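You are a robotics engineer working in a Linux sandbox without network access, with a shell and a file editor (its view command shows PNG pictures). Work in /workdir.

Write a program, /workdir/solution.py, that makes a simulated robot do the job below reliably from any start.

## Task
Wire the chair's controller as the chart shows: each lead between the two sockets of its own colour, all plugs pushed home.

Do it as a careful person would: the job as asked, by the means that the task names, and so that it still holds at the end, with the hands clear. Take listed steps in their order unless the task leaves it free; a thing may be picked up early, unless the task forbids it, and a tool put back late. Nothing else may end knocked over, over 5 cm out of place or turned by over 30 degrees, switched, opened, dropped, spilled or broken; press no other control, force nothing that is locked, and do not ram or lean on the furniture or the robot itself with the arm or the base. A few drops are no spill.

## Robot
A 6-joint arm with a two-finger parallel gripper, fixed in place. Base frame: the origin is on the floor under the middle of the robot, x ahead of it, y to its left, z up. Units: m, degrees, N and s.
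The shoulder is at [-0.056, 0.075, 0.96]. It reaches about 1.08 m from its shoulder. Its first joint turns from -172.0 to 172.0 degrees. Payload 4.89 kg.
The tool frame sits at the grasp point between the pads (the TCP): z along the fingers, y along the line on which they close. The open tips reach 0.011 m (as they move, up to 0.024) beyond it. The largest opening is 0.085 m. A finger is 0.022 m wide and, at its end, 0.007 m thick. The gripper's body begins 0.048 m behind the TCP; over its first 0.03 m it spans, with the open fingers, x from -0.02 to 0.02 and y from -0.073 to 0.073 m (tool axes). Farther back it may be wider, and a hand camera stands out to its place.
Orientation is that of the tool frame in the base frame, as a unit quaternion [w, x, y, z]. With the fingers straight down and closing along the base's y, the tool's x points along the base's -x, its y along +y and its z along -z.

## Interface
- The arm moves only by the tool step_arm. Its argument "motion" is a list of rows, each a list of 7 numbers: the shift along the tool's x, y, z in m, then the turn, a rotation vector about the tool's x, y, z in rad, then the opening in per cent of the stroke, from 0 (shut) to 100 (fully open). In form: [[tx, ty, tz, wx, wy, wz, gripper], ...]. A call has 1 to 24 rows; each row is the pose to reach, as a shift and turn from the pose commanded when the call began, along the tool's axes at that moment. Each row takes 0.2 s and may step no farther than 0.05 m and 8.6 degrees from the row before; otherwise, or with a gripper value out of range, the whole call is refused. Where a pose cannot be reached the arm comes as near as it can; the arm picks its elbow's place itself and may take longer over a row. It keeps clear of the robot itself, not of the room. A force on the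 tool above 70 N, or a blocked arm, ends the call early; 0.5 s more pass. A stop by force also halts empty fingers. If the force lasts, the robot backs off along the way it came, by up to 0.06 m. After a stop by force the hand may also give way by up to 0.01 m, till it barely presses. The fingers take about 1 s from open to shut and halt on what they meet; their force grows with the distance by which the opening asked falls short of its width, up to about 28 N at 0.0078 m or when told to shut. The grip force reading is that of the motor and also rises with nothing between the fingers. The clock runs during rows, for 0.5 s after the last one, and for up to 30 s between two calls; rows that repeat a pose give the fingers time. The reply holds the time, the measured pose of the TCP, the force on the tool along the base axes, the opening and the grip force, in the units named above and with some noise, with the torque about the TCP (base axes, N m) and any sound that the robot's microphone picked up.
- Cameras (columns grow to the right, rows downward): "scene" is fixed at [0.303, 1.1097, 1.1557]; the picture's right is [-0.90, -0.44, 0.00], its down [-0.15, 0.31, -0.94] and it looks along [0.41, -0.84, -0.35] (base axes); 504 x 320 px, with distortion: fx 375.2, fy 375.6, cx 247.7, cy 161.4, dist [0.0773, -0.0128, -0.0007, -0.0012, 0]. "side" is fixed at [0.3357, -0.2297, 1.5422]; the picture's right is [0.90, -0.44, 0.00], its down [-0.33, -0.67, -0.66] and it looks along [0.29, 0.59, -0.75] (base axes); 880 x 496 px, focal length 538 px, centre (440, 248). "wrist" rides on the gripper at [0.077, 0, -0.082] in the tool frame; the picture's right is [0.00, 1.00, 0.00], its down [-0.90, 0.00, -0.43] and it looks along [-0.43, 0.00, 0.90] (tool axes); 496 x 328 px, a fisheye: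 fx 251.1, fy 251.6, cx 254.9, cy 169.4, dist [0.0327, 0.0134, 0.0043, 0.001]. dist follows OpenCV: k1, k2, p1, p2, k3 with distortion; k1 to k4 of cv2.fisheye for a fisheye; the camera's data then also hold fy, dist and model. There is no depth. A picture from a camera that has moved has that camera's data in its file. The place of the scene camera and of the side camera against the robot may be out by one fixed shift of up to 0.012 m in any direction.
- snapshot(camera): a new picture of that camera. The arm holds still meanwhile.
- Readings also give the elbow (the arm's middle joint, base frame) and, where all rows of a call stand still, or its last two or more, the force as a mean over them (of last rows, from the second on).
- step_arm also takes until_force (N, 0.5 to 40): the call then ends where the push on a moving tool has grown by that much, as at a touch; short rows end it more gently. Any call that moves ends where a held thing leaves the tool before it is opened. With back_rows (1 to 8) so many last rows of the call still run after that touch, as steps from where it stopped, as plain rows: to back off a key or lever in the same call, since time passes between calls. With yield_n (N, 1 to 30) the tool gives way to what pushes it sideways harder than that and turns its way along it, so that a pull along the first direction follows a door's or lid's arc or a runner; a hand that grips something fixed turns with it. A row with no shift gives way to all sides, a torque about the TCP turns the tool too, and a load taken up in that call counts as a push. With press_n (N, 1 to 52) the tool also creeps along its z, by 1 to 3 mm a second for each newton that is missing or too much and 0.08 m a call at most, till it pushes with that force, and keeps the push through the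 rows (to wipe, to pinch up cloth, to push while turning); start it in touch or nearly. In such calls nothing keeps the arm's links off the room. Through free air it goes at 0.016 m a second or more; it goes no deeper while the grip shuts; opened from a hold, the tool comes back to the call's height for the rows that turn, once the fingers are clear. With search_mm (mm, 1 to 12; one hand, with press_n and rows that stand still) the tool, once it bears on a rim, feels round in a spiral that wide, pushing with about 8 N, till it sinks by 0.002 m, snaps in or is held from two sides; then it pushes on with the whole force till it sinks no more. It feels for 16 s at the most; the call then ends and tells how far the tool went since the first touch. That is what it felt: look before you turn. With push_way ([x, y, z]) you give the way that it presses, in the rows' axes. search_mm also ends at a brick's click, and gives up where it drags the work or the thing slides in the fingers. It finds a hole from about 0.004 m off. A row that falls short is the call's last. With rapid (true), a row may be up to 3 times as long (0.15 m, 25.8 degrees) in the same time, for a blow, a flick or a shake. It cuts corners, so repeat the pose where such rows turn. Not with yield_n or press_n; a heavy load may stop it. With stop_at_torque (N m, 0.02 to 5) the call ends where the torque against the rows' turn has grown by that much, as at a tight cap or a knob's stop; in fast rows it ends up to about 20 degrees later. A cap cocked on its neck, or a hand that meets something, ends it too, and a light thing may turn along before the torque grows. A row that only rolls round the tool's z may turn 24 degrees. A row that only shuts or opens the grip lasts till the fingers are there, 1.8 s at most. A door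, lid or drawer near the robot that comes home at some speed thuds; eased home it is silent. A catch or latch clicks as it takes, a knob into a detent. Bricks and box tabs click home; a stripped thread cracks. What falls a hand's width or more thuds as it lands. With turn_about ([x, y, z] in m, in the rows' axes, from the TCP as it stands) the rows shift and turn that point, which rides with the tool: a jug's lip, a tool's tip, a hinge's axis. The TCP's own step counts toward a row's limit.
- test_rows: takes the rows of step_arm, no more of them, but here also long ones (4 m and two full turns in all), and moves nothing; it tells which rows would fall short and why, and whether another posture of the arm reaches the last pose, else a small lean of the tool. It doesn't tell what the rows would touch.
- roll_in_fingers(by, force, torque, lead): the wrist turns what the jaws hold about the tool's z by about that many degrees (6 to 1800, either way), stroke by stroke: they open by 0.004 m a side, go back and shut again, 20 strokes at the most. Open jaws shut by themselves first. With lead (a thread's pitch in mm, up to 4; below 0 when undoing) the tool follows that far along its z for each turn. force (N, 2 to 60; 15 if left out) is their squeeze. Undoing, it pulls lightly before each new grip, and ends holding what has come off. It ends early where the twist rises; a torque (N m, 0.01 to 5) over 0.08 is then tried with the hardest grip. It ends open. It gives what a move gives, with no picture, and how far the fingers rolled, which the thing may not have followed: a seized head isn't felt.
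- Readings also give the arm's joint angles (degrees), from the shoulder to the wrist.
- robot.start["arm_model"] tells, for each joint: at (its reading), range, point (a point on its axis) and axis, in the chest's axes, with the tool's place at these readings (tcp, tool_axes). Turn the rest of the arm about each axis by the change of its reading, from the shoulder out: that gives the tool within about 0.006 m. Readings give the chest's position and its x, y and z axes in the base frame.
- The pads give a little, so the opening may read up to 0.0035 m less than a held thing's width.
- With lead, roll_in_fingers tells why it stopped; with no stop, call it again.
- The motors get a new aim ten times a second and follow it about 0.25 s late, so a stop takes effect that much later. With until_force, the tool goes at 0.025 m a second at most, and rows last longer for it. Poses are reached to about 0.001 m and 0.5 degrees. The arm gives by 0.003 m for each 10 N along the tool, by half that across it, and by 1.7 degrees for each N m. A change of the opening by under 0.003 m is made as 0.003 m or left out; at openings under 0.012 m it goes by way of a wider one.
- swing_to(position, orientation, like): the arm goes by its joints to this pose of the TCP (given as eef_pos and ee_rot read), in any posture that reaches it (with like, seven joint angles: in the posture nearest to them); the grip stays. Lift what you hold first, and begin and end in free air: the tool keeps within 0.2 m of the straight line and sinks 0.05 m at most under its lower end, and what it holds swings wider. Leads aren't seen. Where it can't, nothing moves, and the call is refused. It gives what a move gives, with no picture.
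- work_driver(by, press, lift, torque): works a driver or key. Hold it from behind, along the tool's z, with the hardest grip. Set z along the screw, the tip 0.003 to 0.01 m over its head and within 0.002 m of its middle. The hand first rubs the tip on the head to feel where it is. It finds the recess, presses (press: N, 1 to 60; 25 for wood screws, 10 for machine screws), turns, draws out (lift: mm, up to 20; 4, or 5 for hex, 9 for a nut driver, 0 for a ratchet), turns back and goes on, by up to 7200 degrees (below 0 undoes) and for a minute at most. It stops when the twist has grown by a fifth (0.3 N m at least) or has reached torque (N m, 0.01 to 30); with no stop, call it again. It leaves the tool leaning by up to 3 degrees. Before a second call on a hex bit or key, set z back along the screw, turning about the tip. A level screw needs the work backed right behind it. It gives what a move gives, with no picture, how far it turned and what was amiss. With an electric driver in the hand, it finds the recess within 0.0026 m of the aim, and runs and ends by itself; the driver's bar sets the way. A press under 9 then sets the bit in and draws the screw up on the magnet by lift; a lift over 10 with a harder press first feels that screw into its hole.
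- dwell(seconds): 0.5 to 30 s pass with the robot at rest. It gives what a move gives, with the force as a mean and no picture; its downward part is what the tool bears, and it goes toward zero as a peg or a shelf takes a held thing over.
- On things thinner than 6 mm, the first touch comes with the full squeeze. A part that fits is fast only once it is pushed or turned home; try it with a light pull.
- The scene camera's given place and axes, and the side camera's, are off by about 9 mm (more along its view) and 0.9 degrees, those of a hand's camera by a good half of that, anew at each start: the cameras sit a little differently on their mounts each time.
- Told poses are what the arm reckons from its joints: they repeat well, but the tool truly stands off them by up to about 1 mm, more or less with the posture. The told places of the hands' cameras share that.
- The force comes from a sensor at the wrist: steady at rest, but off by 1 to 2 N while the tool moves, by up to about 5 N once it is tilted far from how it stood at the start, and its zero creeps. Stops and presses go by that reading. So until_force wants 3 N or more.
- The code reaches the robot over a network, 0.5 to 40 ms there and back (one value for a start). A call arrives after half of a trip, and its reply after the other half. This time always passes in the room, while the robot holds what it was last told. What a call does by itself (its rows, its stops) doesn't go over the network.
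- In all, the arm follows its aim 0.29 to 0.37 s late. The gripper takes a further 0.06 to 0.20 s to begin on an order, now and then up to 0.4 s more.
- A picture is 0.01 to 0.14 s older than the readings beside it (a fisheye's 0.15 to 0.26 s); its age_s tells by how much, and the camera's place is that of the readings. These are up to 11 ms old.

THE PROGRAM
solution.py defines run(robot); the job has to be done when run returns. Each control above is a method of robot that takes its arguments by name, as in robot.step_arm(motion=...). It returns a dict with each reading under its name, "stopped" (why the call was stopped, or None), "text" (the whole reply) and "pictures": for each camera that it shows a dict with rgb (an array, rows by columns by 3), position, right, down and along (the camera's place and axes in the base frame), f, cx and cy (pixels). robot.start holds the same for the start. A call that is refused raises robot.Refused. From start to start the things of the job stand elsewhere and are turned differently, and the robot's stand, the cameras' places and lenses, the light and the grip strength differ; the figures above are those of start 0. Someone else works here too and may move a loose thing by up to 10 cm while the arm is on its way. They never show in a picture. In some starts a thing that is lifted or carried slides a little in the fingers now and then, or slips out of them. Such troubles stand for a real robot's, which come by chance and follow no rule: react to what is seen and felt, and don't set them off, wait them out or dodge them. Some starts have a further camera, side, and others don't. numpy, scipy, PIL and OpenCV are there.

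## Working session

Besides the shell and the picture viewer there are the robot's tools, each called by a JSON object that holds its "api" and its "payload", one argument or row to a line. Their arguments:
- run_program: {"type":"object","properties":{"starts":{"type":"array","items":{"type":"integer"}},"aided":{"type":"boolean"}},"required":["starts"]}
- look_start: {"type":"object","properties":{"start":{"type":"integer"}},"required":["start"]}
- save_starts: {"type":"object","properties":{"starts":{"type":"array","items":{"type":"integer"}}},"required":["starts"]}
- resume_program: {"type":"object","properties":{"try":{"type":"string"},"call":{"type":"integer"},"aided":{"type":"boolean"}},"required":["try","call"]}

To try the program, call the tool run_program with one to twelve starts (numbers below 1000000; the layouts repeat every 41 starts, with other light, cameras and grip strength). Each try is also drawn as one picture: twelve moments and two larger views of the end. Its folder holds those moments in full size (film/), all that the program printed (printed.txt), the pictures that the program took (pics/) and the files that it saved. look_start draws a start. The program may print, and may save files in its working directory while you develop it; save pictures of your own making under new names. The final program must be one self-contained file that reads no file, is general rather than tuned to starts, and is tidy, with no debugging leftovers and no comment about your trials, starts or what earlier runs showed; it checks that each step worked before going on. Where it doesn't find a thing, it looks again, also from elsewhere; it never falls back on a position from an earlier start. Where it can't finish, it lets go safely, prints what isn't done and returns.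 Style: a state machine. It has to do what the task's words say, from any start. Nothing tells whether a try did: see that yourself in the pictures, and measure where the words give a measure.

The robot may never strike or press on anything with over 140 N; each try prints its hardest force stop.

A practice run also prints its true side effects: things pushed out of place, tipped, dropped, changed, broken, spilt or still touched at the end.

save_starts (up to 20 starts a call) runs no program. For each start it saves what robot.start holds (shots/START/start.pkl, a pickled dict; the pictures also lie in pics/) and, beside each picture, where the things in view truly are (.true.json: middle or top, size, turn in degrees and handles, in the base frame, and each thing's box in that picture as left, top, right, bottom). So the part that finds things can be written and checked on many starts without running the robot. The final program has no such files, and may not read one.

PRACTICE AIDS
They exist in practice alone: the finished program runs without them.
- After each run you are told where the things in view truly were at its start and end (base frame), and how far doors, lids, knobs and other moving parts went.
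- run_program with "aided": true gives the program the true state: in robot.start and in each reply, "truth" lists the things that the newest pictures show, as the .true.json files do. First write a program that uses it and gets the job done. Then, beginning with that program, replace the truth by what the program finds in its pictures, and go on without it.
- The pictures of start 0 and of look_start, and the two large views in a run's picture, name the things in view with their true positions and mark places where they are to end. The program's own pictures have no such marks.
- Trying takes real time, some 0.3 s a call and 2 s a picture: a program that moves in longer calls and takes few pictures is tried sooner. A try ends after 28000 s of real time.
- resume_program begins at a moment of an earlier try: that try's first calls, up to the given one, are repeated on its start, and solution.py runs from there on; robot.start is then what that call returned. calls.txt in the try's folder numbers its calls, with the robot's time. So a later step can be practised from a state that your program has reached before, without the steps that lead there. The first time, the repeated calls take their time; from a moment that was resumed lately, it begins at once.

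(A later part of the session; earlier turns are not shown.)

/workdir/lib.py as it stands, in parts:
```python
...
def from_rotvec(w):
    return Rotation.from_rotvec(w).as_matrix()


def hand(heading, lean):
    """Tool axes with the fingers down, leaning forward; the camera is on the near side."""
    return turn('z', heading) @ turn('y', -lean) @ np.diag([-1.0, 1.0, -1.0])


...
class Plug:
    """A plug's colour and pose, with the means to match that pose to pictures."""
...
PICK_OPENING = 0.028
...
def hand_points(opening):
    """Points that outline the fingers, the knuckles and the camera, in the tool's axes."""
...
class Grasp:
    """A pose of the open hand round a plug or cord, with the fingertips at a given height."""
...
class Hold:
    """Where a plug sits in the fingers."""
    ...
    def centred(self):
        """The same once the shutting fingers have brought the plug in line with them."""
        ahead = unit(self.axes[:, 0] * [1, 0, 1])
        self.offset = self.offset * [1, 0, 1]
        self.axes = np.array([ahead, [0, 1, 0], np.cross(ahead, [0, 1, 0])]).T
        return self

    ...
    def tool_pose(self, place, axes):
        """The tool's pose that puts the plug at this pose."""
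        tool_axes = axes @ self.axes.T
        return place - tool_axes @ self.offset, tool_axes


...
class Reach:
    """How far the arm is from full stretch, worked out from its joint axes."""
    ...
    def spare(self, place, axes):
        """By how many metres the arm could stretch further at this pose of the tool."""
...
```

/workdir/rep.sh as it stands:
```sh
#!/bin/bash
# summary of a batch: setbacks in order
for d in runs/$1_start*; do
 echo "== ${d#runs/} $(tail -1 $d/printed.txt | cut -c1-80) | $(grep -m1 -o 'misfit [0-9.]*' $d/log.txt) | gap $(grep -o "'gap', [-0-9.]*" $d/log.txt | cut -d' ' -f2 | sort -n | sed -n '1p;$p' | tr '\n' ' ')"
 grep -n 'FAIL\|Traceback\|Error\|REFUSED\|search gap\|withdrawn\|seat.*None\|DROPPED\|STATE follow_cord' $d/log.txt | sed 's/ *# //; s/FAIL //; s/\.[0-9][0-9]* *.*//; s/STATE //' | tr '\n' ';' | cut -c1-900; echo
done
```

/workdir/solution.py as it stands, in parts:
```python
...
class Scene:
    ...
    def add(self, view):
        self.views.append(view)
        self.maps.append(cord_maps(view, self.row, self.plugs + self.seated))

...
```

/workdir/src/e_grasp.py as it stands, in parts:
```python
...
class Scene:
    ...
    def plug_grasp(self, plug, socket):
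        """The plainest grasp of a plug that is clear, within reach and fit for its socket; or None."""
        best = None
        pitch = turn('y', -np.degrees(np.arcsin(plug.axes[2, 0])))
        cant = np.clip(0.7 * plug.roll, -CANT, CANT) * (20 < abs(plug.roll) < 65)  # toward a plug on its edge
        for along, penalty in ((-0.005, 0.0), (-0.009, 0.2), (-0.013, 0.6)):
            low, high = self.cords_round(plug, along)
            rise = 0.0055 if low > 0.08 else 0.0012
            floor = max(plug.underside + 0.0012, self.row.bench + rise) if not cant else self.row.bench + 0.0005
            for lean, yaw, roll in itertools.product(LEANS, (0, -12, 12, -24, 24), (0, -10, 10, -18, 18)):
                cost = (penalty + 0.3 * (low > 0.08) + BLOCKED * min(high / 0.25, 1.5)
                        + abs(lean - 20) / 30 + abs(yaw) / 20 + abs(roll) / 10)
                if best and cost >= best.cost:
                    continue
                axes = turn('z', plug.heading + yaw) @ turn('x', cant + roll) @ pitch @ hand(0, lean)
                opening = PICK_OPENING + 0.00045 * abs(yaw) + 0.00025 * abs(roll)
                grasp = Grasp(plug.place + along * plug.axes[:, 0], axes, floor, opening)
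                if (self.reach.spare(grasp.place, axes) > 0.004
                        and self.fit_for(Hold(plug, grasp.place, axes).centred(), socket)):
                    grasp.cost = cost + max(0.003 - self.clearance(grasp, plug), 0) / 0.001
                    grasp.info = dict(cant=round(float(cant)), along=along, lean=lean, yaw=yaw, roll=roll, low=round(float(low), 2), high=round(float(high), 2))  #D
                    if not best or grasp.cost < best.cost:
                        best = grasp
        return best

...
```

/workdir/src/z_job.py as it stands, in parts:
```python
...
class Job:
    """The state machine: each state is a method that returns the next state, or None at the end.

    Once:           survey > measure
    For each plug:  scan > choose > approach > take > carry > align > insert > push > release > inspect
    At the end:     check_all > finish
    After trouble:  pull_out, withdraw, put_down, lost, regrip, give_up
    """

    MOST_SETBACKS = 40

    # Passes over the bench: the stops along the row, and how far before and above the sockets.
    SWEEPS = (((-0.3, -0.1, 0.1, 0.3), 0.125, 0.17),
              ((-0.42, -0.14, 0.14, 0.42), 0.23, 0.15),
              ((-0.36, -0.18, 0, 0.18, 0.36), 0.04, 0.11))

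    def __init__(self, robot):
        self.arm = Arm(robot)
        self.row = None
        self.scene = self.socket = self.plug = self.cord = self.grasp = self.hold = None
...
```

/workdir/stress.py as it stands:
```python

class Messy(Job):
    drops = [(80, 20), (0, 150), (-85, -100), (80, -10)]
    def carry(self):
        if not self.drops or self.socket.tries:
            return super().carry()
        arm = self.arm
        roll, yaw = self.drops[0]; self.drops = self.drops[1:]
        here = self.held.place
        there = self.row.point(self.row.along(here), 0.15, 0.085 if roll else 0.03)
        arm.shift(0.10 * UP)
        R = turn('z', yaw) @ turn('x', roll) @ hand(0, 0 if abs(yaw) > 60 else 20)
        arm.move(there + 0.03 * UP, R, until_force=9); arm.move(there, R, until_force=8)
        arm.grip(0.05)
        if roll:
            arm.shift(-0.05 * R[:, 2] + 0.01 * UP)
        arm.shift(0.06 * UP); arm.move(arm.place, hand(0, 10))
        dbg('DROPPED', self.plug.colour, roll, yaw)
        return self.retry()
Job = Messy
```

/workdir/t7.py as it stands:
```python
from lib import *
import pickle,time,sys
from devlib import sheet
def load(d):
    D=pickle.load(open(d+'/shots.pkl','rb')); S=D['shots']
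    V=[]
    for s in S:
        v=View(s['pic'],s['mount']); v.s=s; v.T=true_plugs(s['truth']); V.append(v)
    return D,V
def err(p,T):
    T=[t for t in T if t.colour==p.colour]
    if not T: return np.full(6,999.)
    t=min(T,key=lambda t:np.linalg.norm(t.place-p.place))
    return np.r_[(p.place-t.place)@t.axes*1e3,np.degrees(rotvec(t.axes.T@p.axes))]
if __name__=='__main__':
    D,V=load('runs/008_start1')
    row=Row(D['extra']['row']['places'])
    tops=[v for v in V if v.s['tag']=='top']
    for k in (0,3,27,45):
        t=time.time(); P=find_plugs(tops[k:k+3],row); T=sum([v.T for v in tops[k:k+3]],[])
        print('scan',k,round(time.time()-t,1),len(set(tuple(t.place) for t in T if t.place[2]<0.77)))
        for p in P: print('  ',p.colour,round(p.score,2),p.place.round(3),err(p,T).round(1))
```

```bash
cd /workdir && cat > t25.py <<'EOF'
from t7 import *
R=Reach(pickle.load(open('shots/1/start.pkl','rb')))
for face,y in ((.81,.685),(.86,.635),(.86,.685),(.86,.735),(.81,.735),(.91,.585),(.91,.635),(.91,.685),(.86,-.2),(.91,-.15)):
    out=[]
    for lean in (20,26,32,37,41,45,50,55):
        plug=Plug('blue',np.array([0.7,0.5,0.747]),np.eye(3))
        g=Grasp(plug.place-[0.005,0,0],hand(0,lean),0.7412,PICK_OPENING)
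        h=Hold(plug,g.place,g.axes).centred()
        p,a=h.tool_pose(np.array([face-0.01,y,0.782]),np.eye(3))
        pts=g.place+hand_points(g.opening)@g.axes.T
        out.append('%d:%.0f(%.0f)'%(lean,1e3*R.spare(p,a),1e3*(pts[-6:,2].min()-0.74)))
    print(face,y,' '.join(out))
import glob,re
seen={}
for d in sorted(glob.glob('runs/02[0-2]_start*')):
    D=pickle.load(open(d+'/shots.pkl','rb')); p=D['extra']['row']['sockets'][-1][1]
    seen[int(d.split('start')[1])%41]=(round(p[0],2),round(p[1],3))
print(sorted(seen.items()))
EOF
python3 t25.py | sed 's/np.float64//g'
```

```text
0.81 0.685 20:-19(59) 26:-3(49) 32:10(38) 37:19(30) 41:25(22) 45:30(15) 50:33(3) 55:33(-9)
0.86 0.635 20:-19(59) 26:-3(49) 32:12(38) 37:21(30) 41:28(22) 45:32(15) 50:36(3) 55:37(-9)
0.86 0.685 20:-54(59) 26:-38(49) 32:-24(38) 37:-15(30) 41:-8(22) 45:-4(15) 50:-0(3) 55:0(-9)
0.86 0.735 20:-90(59) 26:-74(49) 32:-61(38) 37:-52(30) 41:-46(22) 45:-41(15) 50:-38(3) 55:-37(-9)
0.81 0.735 20:-56(59) 26:-41(49) 32:-28(38) 37:-19(30) 41:-13(22) 45:-9(15) 50:-6(3) 55:-6(-9)
0.91 0.585 20:-26(59) 26:-8(49) 32:7(38) 37:18(30) 41:25(22) 45:30(15) 50:34(3) 55:35(-9)
0.91 0.635 20:-57(59) 26:-40(49) 32:-25(38) 37:-15(30) 41:-9(22) 45:-4(15) 50:0(3) 55:1(-9)
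0.91 0.685 20:-91(59) 26:-74(49) 32:-60(38) 37:-50(30) 41:-44(22) 45:-39(15) 50:-35(3) 55:-34(-9)
0.86 -0.2 20:201(59) 26:224(49) 32:244(38) 37:258(30) 41:267(22) 45:275(15) 50:281(3) 55:285(-9)
0.91 -0.15 20:164(59) 26:186(49) 32:206(38) 37:220(30) 41:230(22) 45:238(15) 50:244(3) 55:248(-9)
[(0, ((0.81), (0.686))), (1, ((0.81), (0.686))), (2, ((0.76), (0.685))), (3, ((0.86), (0.535))), (4, ((0.71), (0.587))), (5, ((0.81), (0.634))), (6, ((0.86), (0.585))), (7, ((0.86), (0.585))), (8, ((0.76), (0.586))), (9, ((0.81), (0.635))), (10, ((0.86), (0.637))), (11, ((0.76), (0.583))), (12, ((0.71), (0.636))), (13, ((0.86), (0.584))), (14, ((0.71), (0.534))), (18, ((0.81), (0.585))), (19, ((0.86), (0.636)))]
```

```bash
cd /workdir && cat src/c_sockets.py; cat build.py
```

```text
# ---------------------------------------------------------------- sockets

# Shares of red, green and blue in the frames' inks.
FRAME_INKS = {'red': (0.53, 0.26, 0.21), 'blue': (0.16, 0.31, 0.53), 'yellow': (0.45, 0.41, 0.14),
              'green': (0.21, 0.53, 0.26), 'white': (0.32, 0.35, 0.33)}


def socket_template(step, rim):
    """Zero-mean pattern of a socket's frame, and the band that it covers: the frame and a rim."""
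    width, height, stroke = FRAME
    nu, nv = int((width / 2 + rim) / step) + 1, int((height / 2 + rim) / step) + 1
    u, v = np.meshgrid(np.arange(-nu, nu + 1) * step, np.arange(-nv, nv + 1) * step)
    out = np.maximum(abs(u) - width / 2, abs(v) - height / 2)
    ink = np.clip((stroke / 2 - abs(out + stroke / 2)) / step + 0.5, 0, 1)
    ink = cv2.GaussianBlur(np.maximum(ink, 0.8 * (v > LABEL_FOOT)), (0, 0), 0.7)
    band = np.clip(np.minimum(rim - out, out + stroke + 0.0013) / step + 0.5, 0, 1)
    pattern = (ink - (ink * band).sum() / band.sum()) * band
    return (pattern / np.linalg.norm(pattern)).astype(np.float32), band.astype(np.float32)


def match_front(view, middle, across, spans, step, rim=0.004):
    """Match the socket's print on an upright plane, within +-spans of the point middle.

    Returns the contrast and the correlation for each place tried, and these places."""
    pattern, band = socket_template(step, rim)
    half_v, half_u = (n // 2 for n in pattern.shape)
    nu, nv = int(spans[0] / step) + half_u, int(spans[1] / step) + half_v
    u, v = np.meshgrid(np.arange(-nu, nu + 1) * step, np.arange(-nv, nv + 1) * step)
    points = middle + u[..., None] * across + v[..., None] * UP
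    pixels = view.project(points)
    front = view.sample(view.image, pixels, cv2.INTER_CUBIC) - 100
    front = 1.6 * front - front.mean(-1, keepdims=True)  # hue counts for more than brightness

    def correlate(image, kernel):
        return cv2.matchTemplate(np.ascontiguousarray(image), kernel, cv2.TM_CCORR)

    contrast = np.sqrt(sum(correlate(front[..., k], pattern) ** 2 for k in range(3)))
    spread = correlate((front ** 2).sum(-1), band) - sum(
        correlate(front[..., k], band) ** 2 for k in range(3)) / band.sum()
    whole = correlate(1 - view.inside(pixels).astype(np.float32), band) < 0.5
    score = whole * contrast / np.sqrt(np.maximum(spread, 0) + 30 * band.sum())
    return contrast, score, points[half_v:-half_v, half_u:-half_u]


def spot_sockets(view, height):
    """Rough places of all that looks like a socket at this height, the best first."""
    spots = []
    for ahead in np.arange(0.15, 0.62, 0.012):
        middle = np.array([view.place[0] + ahead, view.place[1], height])
        _, score, points = match_front(view, middle, np.array([0.0, 1.0, 0.0]),
                                       (min(1.7 * ahead, 0.65), 0.006), 0.0013)
        peaks = (score > 0.62) & (score == ndimage.maximum_filter(score, (21, 21)))
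        spots += zip(score[peaks], points[peaks])
    kept = []
    for score, point in sorted(spots, key=lambda s: -s[0]):
        point = view.place + (point - view.place) * (height - view.place[2]) / (point[2] - view.place[2])
        if all(np.linalg.norm(point - other) > 0.03 for _, other in kept):
            kept.append((score, point))
    return kept


def sockets_in_line(spots):
    """The places of those spots that make the best straight row facing the robot."""
    scores = np.array([s for s, _ in spots])
    points = np.array([p for _, p in spots]).reshape(-1, 3)
    best = np.zeros(len(spots), bool)
    for a, b in itertools.combinations(points[:12], 2):
        way = unit(b - a)
        near = abs((points - a) @ np.cross(way, UP)) < 0.008
        if abs(way[1]) > 0.85 and (scores[near] ** 3).sum() > (scores[best] ** 3).sum():
            best = near
    return points[best]


class Socket:
    """A socket, and how the work on it has gone so far."""

    def __init__(self, colour, place):
        self.colour, self.place = colour, place
        self.filled = False
        self.tries = 0        # setbacks of any kind
        self.doubts = 0       # close looks that did not find the plug where it was expected
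        self.misses = 0       # grasps of the plug that were of no use
        self.latched = 0      # firm pushes since it latched


class Row:
    """The upright front of the row of units and the sockets in it."""

    def __init__(self, places):
        self.places = places
        self.sockets = []
        self.align()

    def align(self):
        self.middle = self.places.mean(0)
        slope = np.polyfit(self.places[:, 1], self.places[:, 0], 1)[0]
        self.into = unit(np.array([1.0, -slope, 0.0]))
        self.across = np.cross(UP, self.into)
        self.heading = heading_of(self.into)
        self.axes = turn('z', self.heading)
        self.bench = self.middle[2] - SOCKET_HEIGHT

    def point(self, across=0.0, before=0.0, above=0.0):
        return self.middle + across * self.across - before * self.into + above * UP

    def before(self, points):
        """Distance of points in front of the units."""
        return (self.middle - points) @ self.into

    def along(self, points):
        return (points - self.middle) @ self.across

    def collect(self, views):
        """Take as sockets what these close views show of them, at the depth where they agree."""
        scores, eyes, sights, owners = [], [], [], []
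        for k, view in enumerate(views):
            spots = []
            for depth in np.arange(-0.03, 0.031, 0.01):
                middle = self.point(self.along(view.place), depth)
                _, score, points = match_front(view, middle, self.across, (0.17, 0.012), 0.001)
                peaks = (score > 0.6) & (score == ndimage.maximum_filter(score, (35, 35)))
                spots += zip(score[peaks], unit(points[peaks] - view.place))
            kept = []
            for score, sight in sorted(spots, key=lambda s: -s[0]):
                if all(np.linalg.norm(sight - other) > 0.1 for other in kept):
                    kept.append(sight)
                    scores.append(score), eyes.append(view.place), sights.append(sight), owners.append(k)
        if not scores:
            return False
        scores, eyes, sights, owners = map(np.array, (scores, eyes, sights, owners))

        def hits(depth):
            return eyes + sights * ((self.before(eyes) - depth) / (sights @ self.into))[:, None]

        def agreement(depth):
            gaps = np.linalg.norm(hits(depth)[:, None] - hits(depth), axis=-1)
            return (np.exp(-(gaps / 0.004) ** 2) * (owners[:, None] != owners)) @ scores ** 2

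        depth = max(np.arange(-0.04, 0.04, 0.001), key=lambda d: agreement(d) @ scores ** 2)
        merit, points = scores ** 2 + agreement(depth), hits(depth)
        level = np.median(points[np.argsort(-merit)[:9], 2])
        places = []
        for k in np.argsort(-merit):
            if abs(points[k, 2] - level) < 0.004 and all(np.linalg.norm(points[k] - p) > 0.03 for p in places):
                places.append(points[k])
        if len(places) < 2 * len(COLOURS):
            return False
        self.places = np.array(places)
        self.align()
        return True

    def find_frame(self, view, place, span):
        """The exact middle of a frame near this place, or None."""
        sight = place - view.place
        if np.linalg.norm(sight) > 0.3 or unit(sight) @ self.into < 0.5:
            return None
        step = 0.00025 if span < 0.004 else 0.0005
        contrast, score, points = match_front(view, place, self.across, (span, span), step, 0.0014)
        fit = contrast * (score > 0.9 * score.max())
        j, i = np.unravel_index(fit.argmax(), fit.shape)
        if score[j, i] < 0.6 or not (0 < j < fit.shape[0] - 1 and 0 < i < fit.shape[1] - 1):
            return None

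        def vertex(a, b, c):
            return step * np.clip(0.5 * (a - c) / min(a + c - 2 * b, -1e-6), -1, 1)

        return (points[j, i] + vertex(*contrast[j, i - 1:i + 2]) * self.across
                + vertex(*contrast[j - 1:j + 2, i]) * UP)

    def adjust(self, views, mount):
        """Fit the sockets' places and the camera's mount (changed in place) to all views.

        Returns the typical misfit in pixels."""
        for span in (0.012, 0.006, 0.002):
            found = [[self.find_frame(view, place, span) for place in self.places] for view in views]
            real = np.any([[f is not None for f in frames] for frames in found], axis=0)
            seen = []
            for view, frames in zip(views, found):
                frames = list(itertools.compress(frames, real))
                which = [k for k, f in enumerate(frames) if f is not None]
                if which:
                    seen.append((view, which, view.project(np.array([frames[k] for k in which]))))
            if len(seen) < 4 or real.sum() < 2 * len(COLOURS):
                return np.inf
            self.places = self.places[real]

            def misfit(x):
                places = x[6:].reshape(-1, 3)
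                errors = []
                for view, which, pixels in seen:
                    view.remount(x[:6])
                    errors.append((view.project(places[which]) - pixels).ravel())
                line = np.polyval(np.polyfit(places[:, 1], places[:, 0], 1), places[:, 1])
                return np.concatenate(errors + [(places[:, 0] - line) / 0.001, x[:3] / 0.02, x[3:6] / 0.03,
                                                (places[:, 2] - places[:, 2].mean()) / 0.001])

            fit = least_squares(misfit, np.r_[mount, self.places.ravel()], loss='soft_l1', f_scale=0.5,
                                x_scale=0.001, max_nfev=25)
            mount[:] = fit.x[:6]
            for view in views:
                view.remount(mount)
            self.places = fit.x[6:].reshape(-1, 3)
            self.align()
        return float(np.median(abs(fit.fun[:2 * sum(len(which) for _, which, _ in seen)])))

    def name_colours(self, views):
        """Give each colour the two sockets whose frames match it best; False if one is doubtful."""
        width, height, stroke = FRAME
        run = np.linspace(-0.007, 0.007, 8)[:, None]
        ring = np.concatenate([run * UP + side * (width - stroke) / 2 * self.across for side in (-1, 1)]
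                              + [run * self.across + side * (height - stroke) / 2 * UP for side in (-1, 1)])
        inks = []
        for place in self.places:
            near = sorted(views, key=lambda v: np.linalg.norm(v.place - place))
            view = next((v for v in near if self.find_frame(v, place, 0.002) is not None), near[0])
            inks.append(np.median(view.sample(view.image, view.project(place + ring[None]))[0], 0))
        shares = np.array(inks) / np.sum(inks, axis=1, keepdims=True)
        wanted = [colour for colour in COLOURS for _ in range(2)]
        misfit = np.linalg.norm(shares[:, None] - [FRAME_INKS[colour] for colour in wanted], axis=-1)
        chosen, named = linear_sum_assignment(misfit)
        self.sockets = [Socket(wanted[n], self.places[k]) for k, n in zip(chosen, named)]
        self.sockets.sort(key=lambda socket: self.along(socket.place))
        dbg('inks', misfit[chosen, named], [s.colour for s in self.sockets])  #D
        return misfit[chosen, named].max() < 0.17


import glob,sys,re
final='final' in sys.argv
out=''
for f in sorted(glob.glob('/workdir/src/*.py')):
    if final and 'debug' in f: continue
    for l in open(f):
        if final and l.rstrip().endswith('#D'): continue
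        out+=l
out=re.sub(r'\n{4,}','\n\n\n',out).rstrip('\n')+'\n'
open('/workdir/'+('solution.py' if 'lib' not in sys.argv else 'lib.py'),'w').write(out)
```

```bash
cd /workdir && cat > t26.py <<'EOF'
from t7 import *
import glob
for d in sorted(glob.glob('runs/02[0-2]_start*'))[::2]:
    D=pickle.load(open(d+'/shots.pkl','rb')); s=D['shots'][0]; p=s['pic']
    print(d[5:],p.get('model'),np.array(p['rgb']).shape,round(p['f']),np.round((np.array(p['position'])-s['place'])@s['axes'],3),np.round(D['shots'][-1]['mount']*1e3,1), int(np.mean(p['rgb'])))
EOF
python3 t26.py
python3 - <<'EOF'
p='/workdir/src/z_job.py'; s=open(p).read()
old=s[s.index('    Once:           survey'):s.index('    """\n\n    MOST_SETBACKS')]
new='''    Once:               survey > measure
    For each plug:      scan > choose > approach > take > carry > align > insert > push > release > inspect
    At the end:         check_all > finish
    An awkward plug:    pull_out or follow_cord > hoist; roll_over
    After trouble:      withdraw, put_down, lost, regrip; give_up after too many setbacks
'''
s=s.replace(old,new)
open(p,'w').write(s)
p='/workdir/src/e_grasp.py'; s=open(p).read()
s=s.replace('''            floor = max(plug.underside + 0.0012, self.row.bench + rise) if not cant else self.row.bench + 0.0005
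''','''            floor = self.row.bench + 0.0005 if cant else max(plug.underside + 0.0012, self.row.bench + rise)
''')
open(p,'w').write(s)
EOF
python3 build.py final && awk 'length>120 {print FILENAME": "FNR": "length}' solution.py; python3 -m pyflakes solution.py 2>&1 | head; wc -l solution.py; grep -n "dbg\|peek\|log(\|#D\|truth\|EXTRA\|info" solution.py
```

```text
020_start47 fisheye (328, 496, 3) 251 [ 0.077  0.    -0.082] [-0.1  6.5 -8.8 -6.8 -1.2  0.2] 132
020_start49 fisheye (328, 496, 3) 251 [ 0.077  0.    -0.082] [ 3.5 -2.2  8.  -5.9 -4.8 -9.3] 77
020_start51 fisheye (328, 496, 3) 251 [ 0.077 -0.    -0.081] [ 4.6 -2.5 -2.3 -6.8  5.  -1.6] 87
020_start53 fisheye (328, 496, 3) 251 [ 0.077 -0.001 -0.081] [-0.4 -0.8  3.5  3.1  3.4  4. ] 155
021_start55 fisheye (328, 496, 3) 251 [ 0.077 -0.    -0.082] [-3.9  3.2 -3.2  5.4  6.8 -5.9] 127
021_start60 fisheye (328, 496, 3) 251 [ 0.077  0.    -0.082] [ 2.6  2.4 -0.9 -6.3 -0.1  6.6] 117
021_start83 fisheye (328, 496, 3) 251 [ 0.077  0.001 -0.082] [  2.2   3.8  -1.7  -2.8   3.1 -11.8] 132
021_start85 fisheye (328, 496, 3) 251 [ 0.077  0.    -0.082] [  3.1   0.8   5.4   6.2  -1.5 -10.2] 116
022_start87 fisheye (328, 496, 3) 251 [ 0.077 -0.    -0.081] [ -3.5   5.5  -3.9 -10.5   2.8   2.8] 115
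022_start89 fisheye (328, 496, 3) 251 [ 0.077 -0.001 -0.082] [ 0.2 -3.5  4.4  7.3  2.3 -8.6] 119
022_start91 fisheye (328, 496, 3) 251 [ 0.077 -0.001 -0.082] [-1.   1.  12.7  4.2  9.3  0.3] 116
022_start93 fisheye (328, 496, 3) 251 [ 0.077 -0.    -0.082] [-3.5  1.9  0.9 -7.7  0.6  3.7] 142
022_start95 fisheye (328, 496, 3) 251 [ 0.076 -0.    -0.081] [ 0.9  1.7 -5.1 11.2  3.7  5.1] 118
solution.py: 918: 121
python3.13: No module named pyflakes
1502 solution.py
99:    logs = np.log((cv2.GaussianBlur(image, (0, 0), 0.7) + 3) / (bench + 3).astype(np.float32))
```

```bash
cd /workdir && sed -n 916,921p solution.py && cat > lint.py <<'EOF'
import ast,builtins,re,collections
src=open('solution.py').read(); t=ast.parse(src)
names=collections.Counter()
for n in ast.walk(t):
    if isinstance(n,ast.Name) and isinstance(n.ctx,ast.Load): names[n.id]+=1
    if isinstance(n,ast.Attribute) and isinstance(n.ctx,ast.Load): names[n.attr]+=1
top=set()
for n in t.body:
    if isinstance(n,(ast.FunctionDef,ast.ClassDef)): top.add(n.name)
    if isinstance(n,ast.Assign): top|={x.id for x in n.targets}
    if isinstance(n,(ast.Import,ast.ImportFrom)): top|={a.asname or a.name for a in n.names}
print('unused top',[x for x in top if not names[x]])
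for c in t.body:
    if isinstance(c,ast.ClassDef):
        print(c.name,[f.name for f in c.body if isinstance(f,ast.FunctionDef) and not names[f.name] and f.name!='__init__'],
          sorted({a.attr for a in ast.walk(c) if isinstance(a,ast.Attribute) and isinstance(a.ctx,ast.Store) and not names[a.attr]}))
for f in ast.walk(t):
    if isinstance(f,ast.FunctionDef):
        st={n.id for n in ast.walk(f) if isinstance(n,ast.Name) and isinstance(n.ctx,ast.Store)}|{a.arg for a in f.args.args}
        ld={n.id for n in ast.walk(f) if isinstance(n,ast.Name) and isinstance(n.ctx,ast.Load)}
        u=st-ld-{'_','self'}
        if u: print('unused local',f.name,u)
allst={n.id for n in ast.walk(t) if isinstance(n,ast.Name) and isinstance(n.ctx,ast.Store)}|{a.arg for n in ast.walk(t) if isinstance(n,ast.arguments) for a in n.args+([n.kwarg] if n.kwarg else [])+([n.vararg] if n.vararg else [])}|{n.name for n in ast.walk(t) if isinstance(n,ast.FunctionDef)}
print('undefined',{n.id for n in ast.walk(t) if isinstance(n,ast.Name)}-allst-top-set(dir(builtins)))
EOF
python3 lint.py
```

```text
    def way_over(self, plug, grasp):
        """The hand's pose that tips a plug, gripped where it lies on its side, past its balance."""
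        poses = [Grasp(grasp.tip, from_rotvec(roll * plug.axes[:, 0]) @ grasp.axes, self.row.bench + 0.012, PICK_OPENING)
                 for roll in (-0.85, 0.85)]
        pose = max(poses, key=lambda p: min(self.reach.spare(p.place, p.axes), self.clearance(p, plug)))
        return pose.place, pose.axes
unused top []
View [] []
Socket [] []
Row [] []
Plug [] []
Grasp [] []
Hold [] []
Scene [] []
Reach [] []
Arm [] []
Job [] []
undefined set()
```

```bash
cd /workdir && python3 - <<'EOF'
p='/workdir/src/e_grasp.py'; s=open(p).read()
s=s.replace('''        poses = [Grasp(grasp.tip, from_rotvec(roll * plug.axes[:, 0]) @ grasp.axes, self.row.bench + 0.012, PICK_OPENING)
                 for roll in (-0.85, 0.85)]
''','''        tipped = [from_rotvec(roll * plug.axes[:, 0]) @ grasp.axes for roll in (-0.85, 0.85)]
        poses = [Grasp(grasp.tip, axes, self.row.bench + 0.012, PICK_OPENING) for axes in tipped]
''')
open(p,'w').write(s)
EOF
python3 build.py lib && cat lib.py stress.py > solution.py
```

```text
(no output)
```

{"api": "run_program", "payload": {
  "starts": [97,98,99,100,101],
  "aided": true
}}

```text
start 97: the program ran to its end; ended at 1788 s after 1251 calls; force stops 1, the hardest at 70 N; side effects: none; picture: runs/023_start97/film.png
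truly, at the start (base frame, m): red lead middle [0.536, 0.362, 0.743]; red plug middle [0.653, 0.299, 0.747], turned -95.0 degrees; red plug middle [0.662, 0.403, 0.747], turned -95.0 degrees; blue lead middle [0.572, 0.512, 0.743]; blue plug middle [0.687, 0.446, 0.747], turned -97.0 degrees; blue plug middle [0.7, 0.549, 0.747], turned -97.0 degrees; yellow lead middle [0.609, 0.192, 0.745]; yellow plug middle [0.713, 0.277, 0.747], turned -66.0 degrees; yellow plug middle [0.736, 0.187, 0.747], turned -73.0 degrees; green lead middle [0.632, 0.092, 0.743]; green plug middle [0.762, 0.089, 0.747], turned -115.0 degrees; green plug middle [0.723, -0.005, 0.747], turned -112.0 degrees; white lead middle [0.515, 0.003, 0.743]; white plug middle [0.638, 0.054, 0.747], turned -88.0 degrees; white plug middle [0.635, -0.051, 0.747], turned -92.0 degrees
truly, at the end (base frame, m): red lead middle [0.68, 0.337, 0.761]; red plug middle [0.8, 0.285, 0.782], turned -90.0 degrees; red plug middle [0.8, 0.396, 0.782], turned -90.0 degrees; blue lead middle [0.704, 0.389, 0.771]; blue plug middle [0.8, 0.243, 0.782], turned -91.0 degrees; blue plug middle [0.8, 0.536, 0.782], turned -90.0 degrees; yellow lead middle [0.734, 0.048, 0.777]; yellow plug middle [0.8, 0.035, 0.782], turned -90.0 degrees; yellow plug middle [0.8, 0.157, 0.782], turned -87.0 degrees; green lead middle [0.717, 0.054, 0.765]; green plug middle [0.8, 0.2, 0.782], turned -89.0 degrees; green plug middle [0.8, -0.058, 0.782], turned -89.0 degrees; white lead middle [0.734, 0.004, 0.779]; white plug middle [0.8, -0.149, 0.782], turned 86.0 degrees; white plug middle [0.8, 0.116, 0.782], turned -90.0 degrees
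All leads are wired.
32 1788

start 98: the program ran to its end; ended at 824 s after 534 calls; force stops 0; side effects: none; picture: runs/023_start98/film.png
truly, at the start (base frame, m): red lead middle [0.526, 0.429, 0.743]; red plug middle [0.629, 0.345, 0.747], turned -107.0 degrees; red plug middle [0.658, 0.444, 0.747], turned -107.0 degrees; blue lead middle [0.535, 0.61, 0.743]; blue plug middle [0.665, 0.588, 0.747], turned -77.0 degrees; blue plug middle [0.641, 0.689, 0.747], turned -77.0 degrees; yellow lead middle [0.537, 0.187, 0.743]; yellow plug middle [0.623, 0.192, 0.747], turned -79.0 degrees; yellow plug middle [0.643, 0.09, 0.747], turned -79.0 degrees; green lead middle [0.432, 0.059, 0.743]; green plug middle [0.515, 0.163, 0.747], turned -62.0 degrees; green plug middle [0.564, 0.072, 0.747], turned -62.0 degrees; white lead middle [0.504, -0.047, 0.743]; white plug middle [0.624, 0.009, 0.747], turned -88.0 degrees; white plug middle [0.628, -0.095, 0.747], turned -88.0 degrees
truly, at the end (base frame, m): red lead middle [0.581, 0.386, 0.761]; red plug middle [0.7, 0.334, 0.782], turned -90.0 degrees; red plug middle [0.7, 0.445, 0.782], turned -90.0 degrees; blue lead middle [0.604, 0.438, 0.77]; blue plug middle [0.7, 0.292, 0.782], turned -90.0 degrees; blue plug middle [0.7, 0.585, 0.782], turned -90.0 degrees; yellow lead middle [0.605, 0.199, 0.766]; yellow plug middle [0.7, 0.208, 0.782], turned -90.0 degrees; yellow plug middle [0.7, 0.085, 0.782], turned -90.0 degrees; green lead middle [0.597, 0.121, 0.76]; green plug middle [0.7, 0.25, 0.782], turned -90.0 degrees; green plug middle [0.7, -0.008, 0.782], turned -90.0 degrees; white lead middle [0.647, 0.059, 0.768]; white plug middle [0.7, 0.166, 0.782], turned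 -90.0 degrees; white plug middle [0.7, -0.1, 0.782], turned -92.0 degrees
All leads are wired.
7 824

start 99: the program ran to its end; ended at 936 s after 601 calls; force stops 0; side effects: none; picture: runs/023_start99/film.png
truly, at the start (base frame, m): red lead middle [0.611, 0.427, 0.744]; red plug middle [0.738, 0.383, 0.747], turned -88.0 degrees; red plug middle [0.728, 0.487, 0.747], turned -88.0 degrees; blue lead middle [0.585, 0.663, 0.743]; blue plug middle [0.668, 0.559, 0.747], turned -118.0 degrees; blue plug middle [0.717, 0.651, 0.747], turned -118.0 degrees; yellow lead middle [0.613, 0.406, 0.743]; yellow plug middle [0.748, 0.434, 0.747], turned -102.0 degrees; yellow plug middle [0.717, 0.334, 0.747], turned -99.0 degrees; green lead middle [0.537, 0.137, 0.743]; green plug middle [0.634, 0.228, 0.747], turned -70.0 degrees; green plug middle [0.669, 0.13, 0.747], turned -72.0 degrees; white lead middle [0.622, 0.04, 0.743]; white plug middle [0.753, 0.062, 0.747], turned -104.0 degrees; white plug middle [0.728, -0.039, 0.747], turned -104.0 degrees
truly, at the end (base frame, m): red lead middle [0.68, 0.393, 0.761]; red plug middle [0.8, 0.334, 0.782], turned -90.0 degrees; red plug middle [0.8, 0.446, 0.782], turned -90.0 degrees; blue lead middle [0.704, 0.439, 0.77]; blue plug middle [0.8, 0.293, 0.782], turned -90.0 degrees; blue plug middle [0.8, 0.586, 0.782], turned -90.0 degrees; yellow lead middle [0.681, 0.15, 0.762]; yellow plug middle [0.8, 0.209, 0.782], turned -90.0 degrees; yellow plug middle [0.8, 0.085, 0.782], turned -90.0 degrees; green lead middle [0.697, 0.12, 0.761]; green plug middle [0.8, 0.25, 0.782], turned -90.0 degrees; green plug middle [0.8, -0.007, 0.782], turned -90.0 degrees; white lead middle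 [0.746, 0.017, 0.793]; white plug middle [0.8, 0.166, 0.782], turned 90.0 degrees; white plug middle [0.8, -0.1, 0.782], turned 90.0 degrees; wiring chart middle [1.064, 0.344, 0.873], turned -96.0 degrees
All leads are wired.
11 936

start 100: the program ran to its end; ended at 908 s after 597 calls; force stops 0; side effects: none; picture: runs/023_start100/film.png
truly, at the start (base frame, m): red lead middle [0.595, 0.319, 0.743]; red plug middle [0.709, 0.247, 0.747], turned -98.0 degrees; red plug middle [0.723, 0.35, 0.747], turned -98.0 degrees; blue lead middle [0.637, 0.592, 0.743]; blue plug middle [0.738, 0.507, 0.747], turned -107.0 degrees; blue plug middle [0.769, 0.606, 0.747], turned -107.0 degrees; yellow lead middle [0.582, 0.229, 0.745]; yellow plug middle [0.687, 0.304, 0.747], turned -83.0 degrees; yellow plug middle [0.717, 0.196, 0.747], turned -80.0 degrees; green lead middle [0.569, 0.092, 0.746]; green plug middle [0.618, 0.225, 0.747], turned -38.0 degrees; green plug middle [0.673, 0.146, 0.748], turned -32.0 degrees; white lead middle [0.573, 0.049, 0.743]; white plug middle [0.705, 0.068, 0.747], turned -104.0 degrees; white plug middle [0.677, -0.031, 0.747], turned -105.0 degrees
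truly, at the end (base frame, m): red lead middle [0.691, 0.36, 0.764]; red plug middle [0.8, 0.334, 0.782], turned -90.0 degrees; red plug middle [0.8, 0.445, 0.782], turned -90.0 degrees; blue lead middle [0.704, 0.439, 0.77]; blue plug middle [0.8, 0.292, 0.782], turned -90.0 degrees; blue plug middle [0.8, 0.586, 0.782], turned -90.0 degrees; yellow lead middle [0.681, 0.149, 0.76]; yellow plug middle [0.8, 0.208, 0.782], turned -90.0 degrees; yellow plug middle [0.8, 0.085, 0.782], turned -90.0 degrees; green lead middle [0.695, 0.122, 0.767]; green plug middle [0.8, 0.25, 0.782], turned -90.0 degrees; green plug middle [0.8, -0.008, 0.782], turned -90.0 degrees; white lead middle [0.698, 0.034, 0.763]; white plug middle [0.8, 0.166, 0.782], turned -90.0 degrees; white plug middle [0.8, -0.1, 0.782], turned -90.0 degrees; limit switch middle [1.006, 0.752, 0.753], turned -90.0 degrees
All leads are wired.
10 908

start 101: the program ran to its end; ended at 851 s after 542 calls; force stops 0; side effects: none; picture: runs/023_start101/film.png
truly, at the start (base frame, m): red lead middle [0.679, 0.467, 0.743]; red plug middle [0.805, 0.426, 0.747], turned -85.0 degrees; red plug middle [0.797, 0.529, 0.747], turned -85.0 degrees; blue lead middle [0.526, 0.506, 0.74]; blue plug middle [0.656, 0.477, 0.747], turned -80.0 degrees; blue plug middle [0.636, 0.58, 0.747], turned -80.0 degrees; yellow lead middle [0.632, 0.298, 0.743]; yellow plug middle [0.755, 0.347, 0.747], turned -92.0 degrees; yellow plug middle [0.752, 0.243, 0.747], turned -92.0 degrees; green lead middle [0.691, 0.137, 0.743]; green plug middle [0.814, 0.187, 0.747], turned -91.0 degrees; green plug middle [0.812, 0.083, 0.747], turned -91.0 degrees; white lead middle [0.591, 0.021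, 0.744]; white plug middle [0.691, 0.107, 0.747], turned -71.0 degrees; white plug middle [0.723, 0.011, 0.747], turned -71.0 degrees
truly, at the end (base frame, m): red lead middle [0.727, 0.441, 0.753]; red plug middle [0.85, 0.384, 0.782], turned -90.0 degrees; red plug middle [0.84, 0.496, 0.768], turned -90.0 degrees; blue lead middle [0.702, 0.583, 0.754]; blue plug middle [0.777, 0.465, 0.748], turned -114.0 degrees; blue plug middle [0.85, 0.635, 0.782], turned -90.0 degrees; yellow lead middle [0.731, 0.199, 0.763]; yellow plug middle [0.85, 0.258, 0.782], turned -90.0 degrees; yellow plug middle [0.85, 0.135, 0.782], turned -90.0 degrees; green lead middle [0.691, 0.137, 0.743]; green plug middle [0.814, 0.187, 0.747], turned -91.0 degrees; green plug middle [0.812, 0.083, 0.747], turned -91.0 degrees; white lead middle [0.591, 0.021, 0.744]; white plug middle [0.691, 0.107, 0.747], turned -71.0 degrees; white plug middle [0.723, 0.011, 0.747], turned -71.0 degrees; wiring chart middle [1.101, 0.276, 0.873], turned -89.0 degrees
Not done: no plug is surely home in these sockets: white, green, white, green, blue, red
```

```bash
cd /workdir; ./rep.sh 023; grep -n -v '    mv\|look' runs/023_start101/log.txt | tail -45 | cut -c1-200; tail -12 runs/023_start101/log.txt | cut -c1-250; tail -3 runs/023_start101/calls.txt | cut -c1-400
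```

```text
== 023_start100 10 908 | misfit 0.1098 | gap -0.7 0.6 
68:DROPPED red 80 20;69:carry red;169:DROPPED red 0 150;170:carry red;218:hoist red;275:withdrawn 17;285:search gap 5;340:DROPPED white -85 -100;341:carry white;383:DROPPED white 80 -10;384:carry white;586:take white;620:take white;665:hoist white;871:hoist green;913:hoist green;

== 023_start101 Not done: no plug is surely home in these sockets: white, green, white, green, b | misfit 0.2809 | gap -0.2 15.2 
69:DROPPED yellow 80 20;70:carry yellow;171:DROPPED yellow 0 150;172:carry yellow;278:DROPPED blue -85 -100;279:carry blue;339:inspect blue;398:DROPPED blue 80 -10;399:carry blue;452:withdrawn 9;467:put_down blue;516:withdrawn 17;526:search gap 7;534:withdrawn 7;547:put_down blue;655:seat red None;659:inspect red;670:lost red;674:seat red None;678:inspect red;689:lost red;693:seat red None;697:inspect red;708:lost red;712:seat red None;716:inspect red;727:lost red;731:seat red None;735:inspect red;746:lost red;750:seat red None;754:inspect red;765:lost red;769:seat red None;773:inspect red;784:lost red;788:seat red None;792:inspect red;803:lost red;807:seat red None;811:inspect red;822:lost red;826:seat red None;830:inspect red;841:lost red;845:seat red None;849:inspect red;860:lost red;864:seat red None;868:inspect red;879:lost red;883:seat red None;887:inspect red;898:lost red;902:seat

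== 023_start97 32 1788 | misfit 0.1084 | gap -0.2 1.3 
69:DROPPED white 80 20;70:carry white;113:DROPPED yellow 0 150;114:carry yellow;158:DROPPED white -85 -100;159:carry white;203:DROPPED green 80 -10;204:carry green;311:hoist green;360:hoist green;409:hoist green;570:hoist red;773:hoist white;917:hoist yellow;1033:hover yellow;1065:choose yellow;1069:seat white None;1072:seat green None;1075:seat green None;1087:seat green None;1090:seat yellow None;1093:seat white None;1096:seat yellow None;1144:follow_cord 966;1155:hoist green;1188:follow_cord 1014;1200:hoist green;1237:follow_cord 1089;1239:follow_cord green;1244:inspect green;1257:withdrawn 8;1280:seat white None;1286:seat yellow None;1289:seat white None;1292:seat yellow None;1351:hoist white;1386:hoist white;1430:hoist white;1534:hoist white;1652:put_down white;1748:take white;1794:hoist white;1843:withdrawn 16;1853:search gap 5;1883:check_all yellow;1888:inspect yellow;1911:check_a

== 023_start98 7 824 | misfit 0.0996 | gap -0.6 1.1 
69:DROPPED red 80 20;70:carry red;113:DROPPED green 0 150;114:carry green;158:DROPPED yellow -85 -100;159:carry yellow;203:DROPPED yellow 80 -10;204:carry yellow;310:hoist white;341:hoist white;390:hoist white;687:withdrawn 17;697:search gap 7;806:withdrawn 17;

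== 023_start99 11 936 | misfit 0.1272 | gap -0.7 1.9 
69:DROPPED white 80 20;70:carry white;113:DROPPED white 0 150;114:carry white;217:roll_over white;263:roll_over white;307:DROPPED green -85 -100;308:carry green;356:hoist white;409:withdrawn 16;419:search gap 7;535:DROPPED green 80 -10;536:carry green;586:withdrawn 17;596:search gap 5;791:hover red;834:hoist red;1010:check_all white;1015:inspect white;

868:  # FAIL inspect red
869:STATE regrip 762.7
873:  # short [-0.6538  0.0631  0.1258]
875:STATE lost 771.4
879:  # FAIL lost red
880:STATE inspect 775.1
883:  # seat red None
886:  # seat red (0.58, 'gap', 14.9, 7.5, 'err [ 0.8 -3.7 14.9][ 1.4 19.7  7.3]')
887:  # FAIL inspect red
888:STATE regrip 778.4
892:  # short [-0.1577  0.463   0.6258]
894:STATE lost 787.2
898:  # FAIL lost red
899:STATE inspect 790.9
902:  # seat red None
905:  # seat red (0.5, 'gap', 13.5, 7.7, 'err [ 2.2 -3.7 14.4][ 1.4 19.7  7.5]')
906:  # FAIL inspect red
907:STATE regrip 794.2
911:  # short [ 0.4657 -0.5349  0.0258]
913:STATE lost 803.
917:  # FAIL lost red
918:STATE inspect 806.6
921:  # seat red None
924:  # seat red (0.49, 'gap', 13.0, 7.6, 'err [ 2.6 -3.7 14.3][ 1.3 19.9  7.5]')
925:  # FAIL inspect red
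926:STATE regrip 810.
930:  # short [ 0.4432 -0.1343  0.5258]
932:STATE lost 818.7
936:  # FAIL lost red
937:STATE inspect 822.4
940:  # seat red (0.42, 'gap', 6.3, -1.7, 'err [ 8.9 -0.5 12. ][-0.  19.9 -1.8]')
941:  # FAIL inspect red
942:STATE regrip 823.9
946:  # short [ 0.2269 -0.6244  0.8258]
948:STATE lost 832.1
952:  # FAIL lost red
953:STATE inspect 835.8
956:  # seat red (0.41, 'gap', 6.5, -1.0, 'err [ 8.8 -0.7 12. ][-0.2 19.9 -1.1]')
957:  # FAIL inspect red
958:STATE regrip 837.3
962:  # short [-0.4314  0.5754 -0.1742]
964:STATE lost 845.5
968:  # FAIL lost red
969:STATE give_up 849.2
971:real time 427
    mv 536 t 840.4 [0.8299, 0.4946, 0.8569] err [ 0.7 -0.6  0. ] [-0.1 -0.3 -0. ] F [-0.4  0.   1.5] w 0.0289  
    mv 537 t 843.6 [0.8288, 0.4958, 0.8017] err [-0.4  0.6 -0.2] [-0.2  0.2 -0.1] F [ 0.2 -0.2  1.4] w 0.0289 {'until_force': 5} 
  # short [-0.4314  0.5754 -0.1742]
    mv 538 t 845.5 [0.8288, 0.4958, 0.8017] err [0. 0. 0.] [0. 0. 0.] F [ 0.  -0.2  1.5] w 0.  
STATE lost 845.5
    look 145 lost call 539
    mv 540 t 847.5 [0.8288, 0.4958, 0.8017] err [0. 0. 0.] [0. 0. 0.] F [ 0.1 -0.2  1.5] w 0.03  
    mv 541 t 849.2 [0.8288, 0.4956, 0.8517] err [ 0.  -0.2  0. ] [0. 0. 0.] F [ 0.2 -0.1  1.3] w 0.03  
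  # FAIL lost red
STATE give_up 849.2
    mv 542 t 850.9 [0.7483, 0.4954, 0.9164] err [-0.5 -0.3 -0.3] [-0.   0.   0.1] F [0.1 0.3 1.7] w 0.03  
real time 427
540 847.5 s step_arm
541 849.2 s step_arm
542 850.9 s step_arm
```

```bash
cd /workdir && sed -n '622,672p' runs/023_start101/log.txt | cut -c1-215; cat t20.py
```

```text
STATE approach 555.2
    mv 342 t 560.6 [0.7735, 0.5297, 0.8681] err [-1.8  0.3  0.7] [-0.1 -0.2 -0.1] F [0.5 0.  0.8] w 0.0501  
    mv 343 t 561.9 [0.7757, 0.5299, 0.8286] err [0.4 0.5 0.3] [ 0.  -0.3 -0.2] F [0.2 0.3 1.6] w 0.0501  
    look 94 hover call 344
  # hover (0.94, '[0.7975 0.5301 0.7469]', 'roll', 0, 'err [ 0.5  1.  -0.1][-0.2  0.2 -0.2]')
  # grasp (np.float64(1.18), {'cant': 0, 'along': -0.005, 'lean': 20, 'yaw': 0, 'roll': -10, 'low': 0.0, 'high': 0.0})
STATE take 561.9
    mv 345 t 563.8 [0.7837, 0.5427, 0.8248] err [-0.3 -0.1  0.5] [0.4 0.2 0.3] F [ 0.6 -0.2  1.7] w 0.0308  
    mv 346 t 565.3 [0.784, 0.5429, 0.824] err [ 0.   0.1 -0.3] [-0.1  0.2 -0.1] F [ 0.2 -0.   1.7] w 0.0308  
    mv 347 t 568.4 [0.7852, 0.533, 0.7702] err [ 0.8 -0.2  0.1] [-0.1  0.2 -0.1] F [0.3 0.4 1.7] w 0.0308 {'until_force': 5} 
  # short [ 0.7614 -0.2216  0.0785]
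    mv 348 t 570.1 [0.7851, 0.5331, 0.7705] err [-0.1  0.1  0.3] [ 0.1 -0.6  0.1] F [0.7 0.8 2.1] w 0.0212  
    look 95 grip call 349
STATE carry 570.1
    mv 350 t 573.4 [0.7771, 0.5327, 0.8305] err [-0.  -0.4 -0.3] [-0.1  0.1 -0. ] F [0.2 0.4 0.7] w 0.0212 {'until_force': 4.5} 
    mv 351 t 576.1 [0.8105, 0.4955, 0.8315] err [0.2 0.2 0.4] [0.3 0.  0.4] F [0.2 0.2 1.4] w 0.0212 {'until_force': 4.5} 
    mv 352 t 577.9 [0.8215, 0.4957, 0.8056] err [ 0.2  0.5 -0.5] [-0.4  0.  -0.1] F [0.7 0.2 1.1] w 0.0208 {'until_force': 4.5} 
STATE align 577.9
    look 96 held call 353
  # in hand 0.9098 [0.1614 0.5869 0.2846] [0.1845 0.0937 0.3899] err [0.9 0.1 0.1][-0.2  0.1 -0.8]
    mv 354 t 579.5 [0.8227, 0.4949, 0.8054] err [-0.4  0.1 -0.4] [ 0.3  0.2 -0.3] F [ 0.5 -0.1  1.4] w 0.0208  
STATE insert 579.5
    mv 355 t 580.9 [0.8297, 0.4944, 0.8055] err [-10.4  -0.4  -0.3] [0.1 0.7 0.1] F [-0.9  0.3  1.6] w 0.0208 {'until_force': 12} ["stopped in row 3: the force on the tool changed by as much as was asked; the comman
  # probe gap 8.6706 False
STATE push 580.9
    mv 356 t 582.3 [0.8357, 0.4951, 0.8066] err [-13.7   0.7   1.1] [-0.4  0.9  0.2] F [3.4 1.7 5.5] w 0.02 {'until_force': 32} ['heard: snap', "stopped in row 3: the force on the tool changed by as much as was aske
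  # push gap 3.0562 True [3.4 1.7 5.5]
STATE release 582.3
    mv 357 t 584.1 [0.832, 0.4951, 0.8056] err [-3.7  0.  -1. ] [-0.1  0.7 -0.1] F [0.6 0.1 1.9] w 0.03  ['heard: pop']
    mv 358 t 585.8 [0.8322, 0.4952, 0.8553] err [ 0.2  0.1 -0.3] [0. 0. 0.] F [0.1 0.4 0.9] w 0.03  
STATE inspect 585.8
    mv 359 t 587.1 [0.8256, 0.4949, 0.8573] err [-0.  -0.3 -0. ] [-0.2 -0.  -0.2] F [0.3 0.6 0.7] w 0.0501  
    look 97 seat call 360
  # seat red None
    mv 361 t 589.1 [0.8306, 0.478, 0.8575] err [0.3 0.3 0.2] [-0.  0.  0.] F [0.2 0.3 1. ] w 0.0501  
    look 98 seat call 362
  # seat red (0.56, 'gap', 13.9, 7.4, 'err [ 1.7 -3.9 14.6][ 1.3 19.9  7.3]')
  # FAIL inspect red
STATE regrip 589.1
    mv 363 t 591.3 [0.8213, 0.4951, 0.8567] err [-0.5 -0.1 -0.2] [ 0.3 -0.   0.1] F [ 0.4 -0.   1.4] w 0.0341  
    mv 364 t 592.8 [0.8221, 0.4953, 0.8569] err [0.3 0.1 0. ] [-0.2 -0.   0.2] F [-0.1  0.4  1.1] w 0.0341  
    mv 365 t 596. [0.8211, 0.4954, 0.802] err [-0.7  0.2  0.1] [0.2 0.1 0.1] F [0.3 0.1 1.9] w 0.0341 {'until_force': 5} 
  # short [-0.653   0.1644  0.1258]
    mv 366 t 597.9 [0.8211, 0.4954, 0.802] err [0. 0. 0.] [0. 0. 0.] F [0.1 0.  1.9] w 0.  
STATE lost 597.9
    look 99 lost call 367
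    mv 368 t 599.8 [0.8211, 0.4954, 0.802] err [0. 0. 0.] [0. 0. 0.] F [0.2 0.  1.8] w 0.03  
    mv 369 t 601.6 [0.8213, 0.4953, 0.8519] err [ 0.2 -0.1 -0.1] [0. 0. 0.] F [0.5 0.4 1.6] w 0.03  
  # FAIL lost red
STATE inspect 601.6
    mv 370 t 602.9 [0.8258, 0.4951, 0.8568] err [ 0.2 -0.1 -0.5] [-0.1  0.1 -0.4] F [-0.2  0.1  0.8] w 0.0501  
# t20.py DIR look look ... : sheet of whole pictures
from t7 import *
D=pickle.load(open(sys.argv[1]+'/shots.pkl','rb')); S=D['shots']
ims=[]
for k in sys.argv[2:]:
    im=np.array(S[int(k)]['pic']['rgb']).copy(); cv2.putText(im,'%s %s'%(k,S[int(k)]['tag']),(3,14),0,0.5,(255,255,0),1); ims.append(im)
sheet(ims,'tmp/a.png',3,scale=1)
```

```bash
cd /workdir && python3 t20.py runs/023_start101 94 95 96 97 98 99 && python3 - <<'EOF'
from t7 import *
D=pickle.load(open('runs/023_start101/shots.pkl','rb')); S=D['shots']
for k in (94,95,96,97,98,99):
    print(k,[(t['centre'],t['yaw'],t['tilt']) for t in S[k]['truth'] if t['name'].startswith('red plug')], S[k]['width'])
EOF
grep -h -B1 "push gap" runs/02[0-3]_start*/log.txt | grep -v '^--' | paste - - | sed 's/.*err \(\[[^]]*\]\).* w \([0-9.]*\).*push gap/\1 w \2 gap/' | awk '{for(i=1;i<=NF;i++) if($i=="gap" && $(i+1)>1.6) print}' | cut -c1-150
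```

```text
94 [([0.85, 0.384, 0.782], -90.0, 90), ([0.797, 0.529, 0.747], -87.0, 90)] 0.0501
95 [([0.85, 0.384, 0.782], -90.0, 90), ([0.797, 0.53, 0.747], -86.0, 90)] 0.0212
96 [([0.85, 0.384, 0.782], -90.0, 90), ([0.833, 0.496, 0.782], -89.0, 90)] 0.0208
97 [([0.85, 0.384, 0.782], -90.0, 90), ([0.84, 0.496, 0.768], -90.0, 110)] 0.0501
98 [([0.85, 0.384, 0.782], -90.0, 90), ([0.84, 0.496, 0.768], -90.0, 110)] 0.0501
99 [([0.85, 0.384, 0.782], -90.0, 90), ([0.84, 0.496, 0.768], -90.0, 110)] 0.0
[-15.6   0.1   0.2] w 0.0199 gap 4.7342 True [ 3.7 -1.9  0.8]
[-13.   -0.    1.1] w 0.02 gap 2.4793 True [-3.4  0.1  2.4]
[-12.   -0.    1.2] w 0.02 gap 1.8654 True [-1.6 -0.1  2.1]
[-13.7   0.7   1.1] w 0.02 gap 3.0562 True [3.4 1.7 5.5]
[-12.3   0.1  -0.1] w 0.02 gap 1.6769 True [-1.3  0.   1.1]
[-12.3   0.2   1.1] w 0.02 gap 1.9124 True [-1.9 -0.4  2.1]
```

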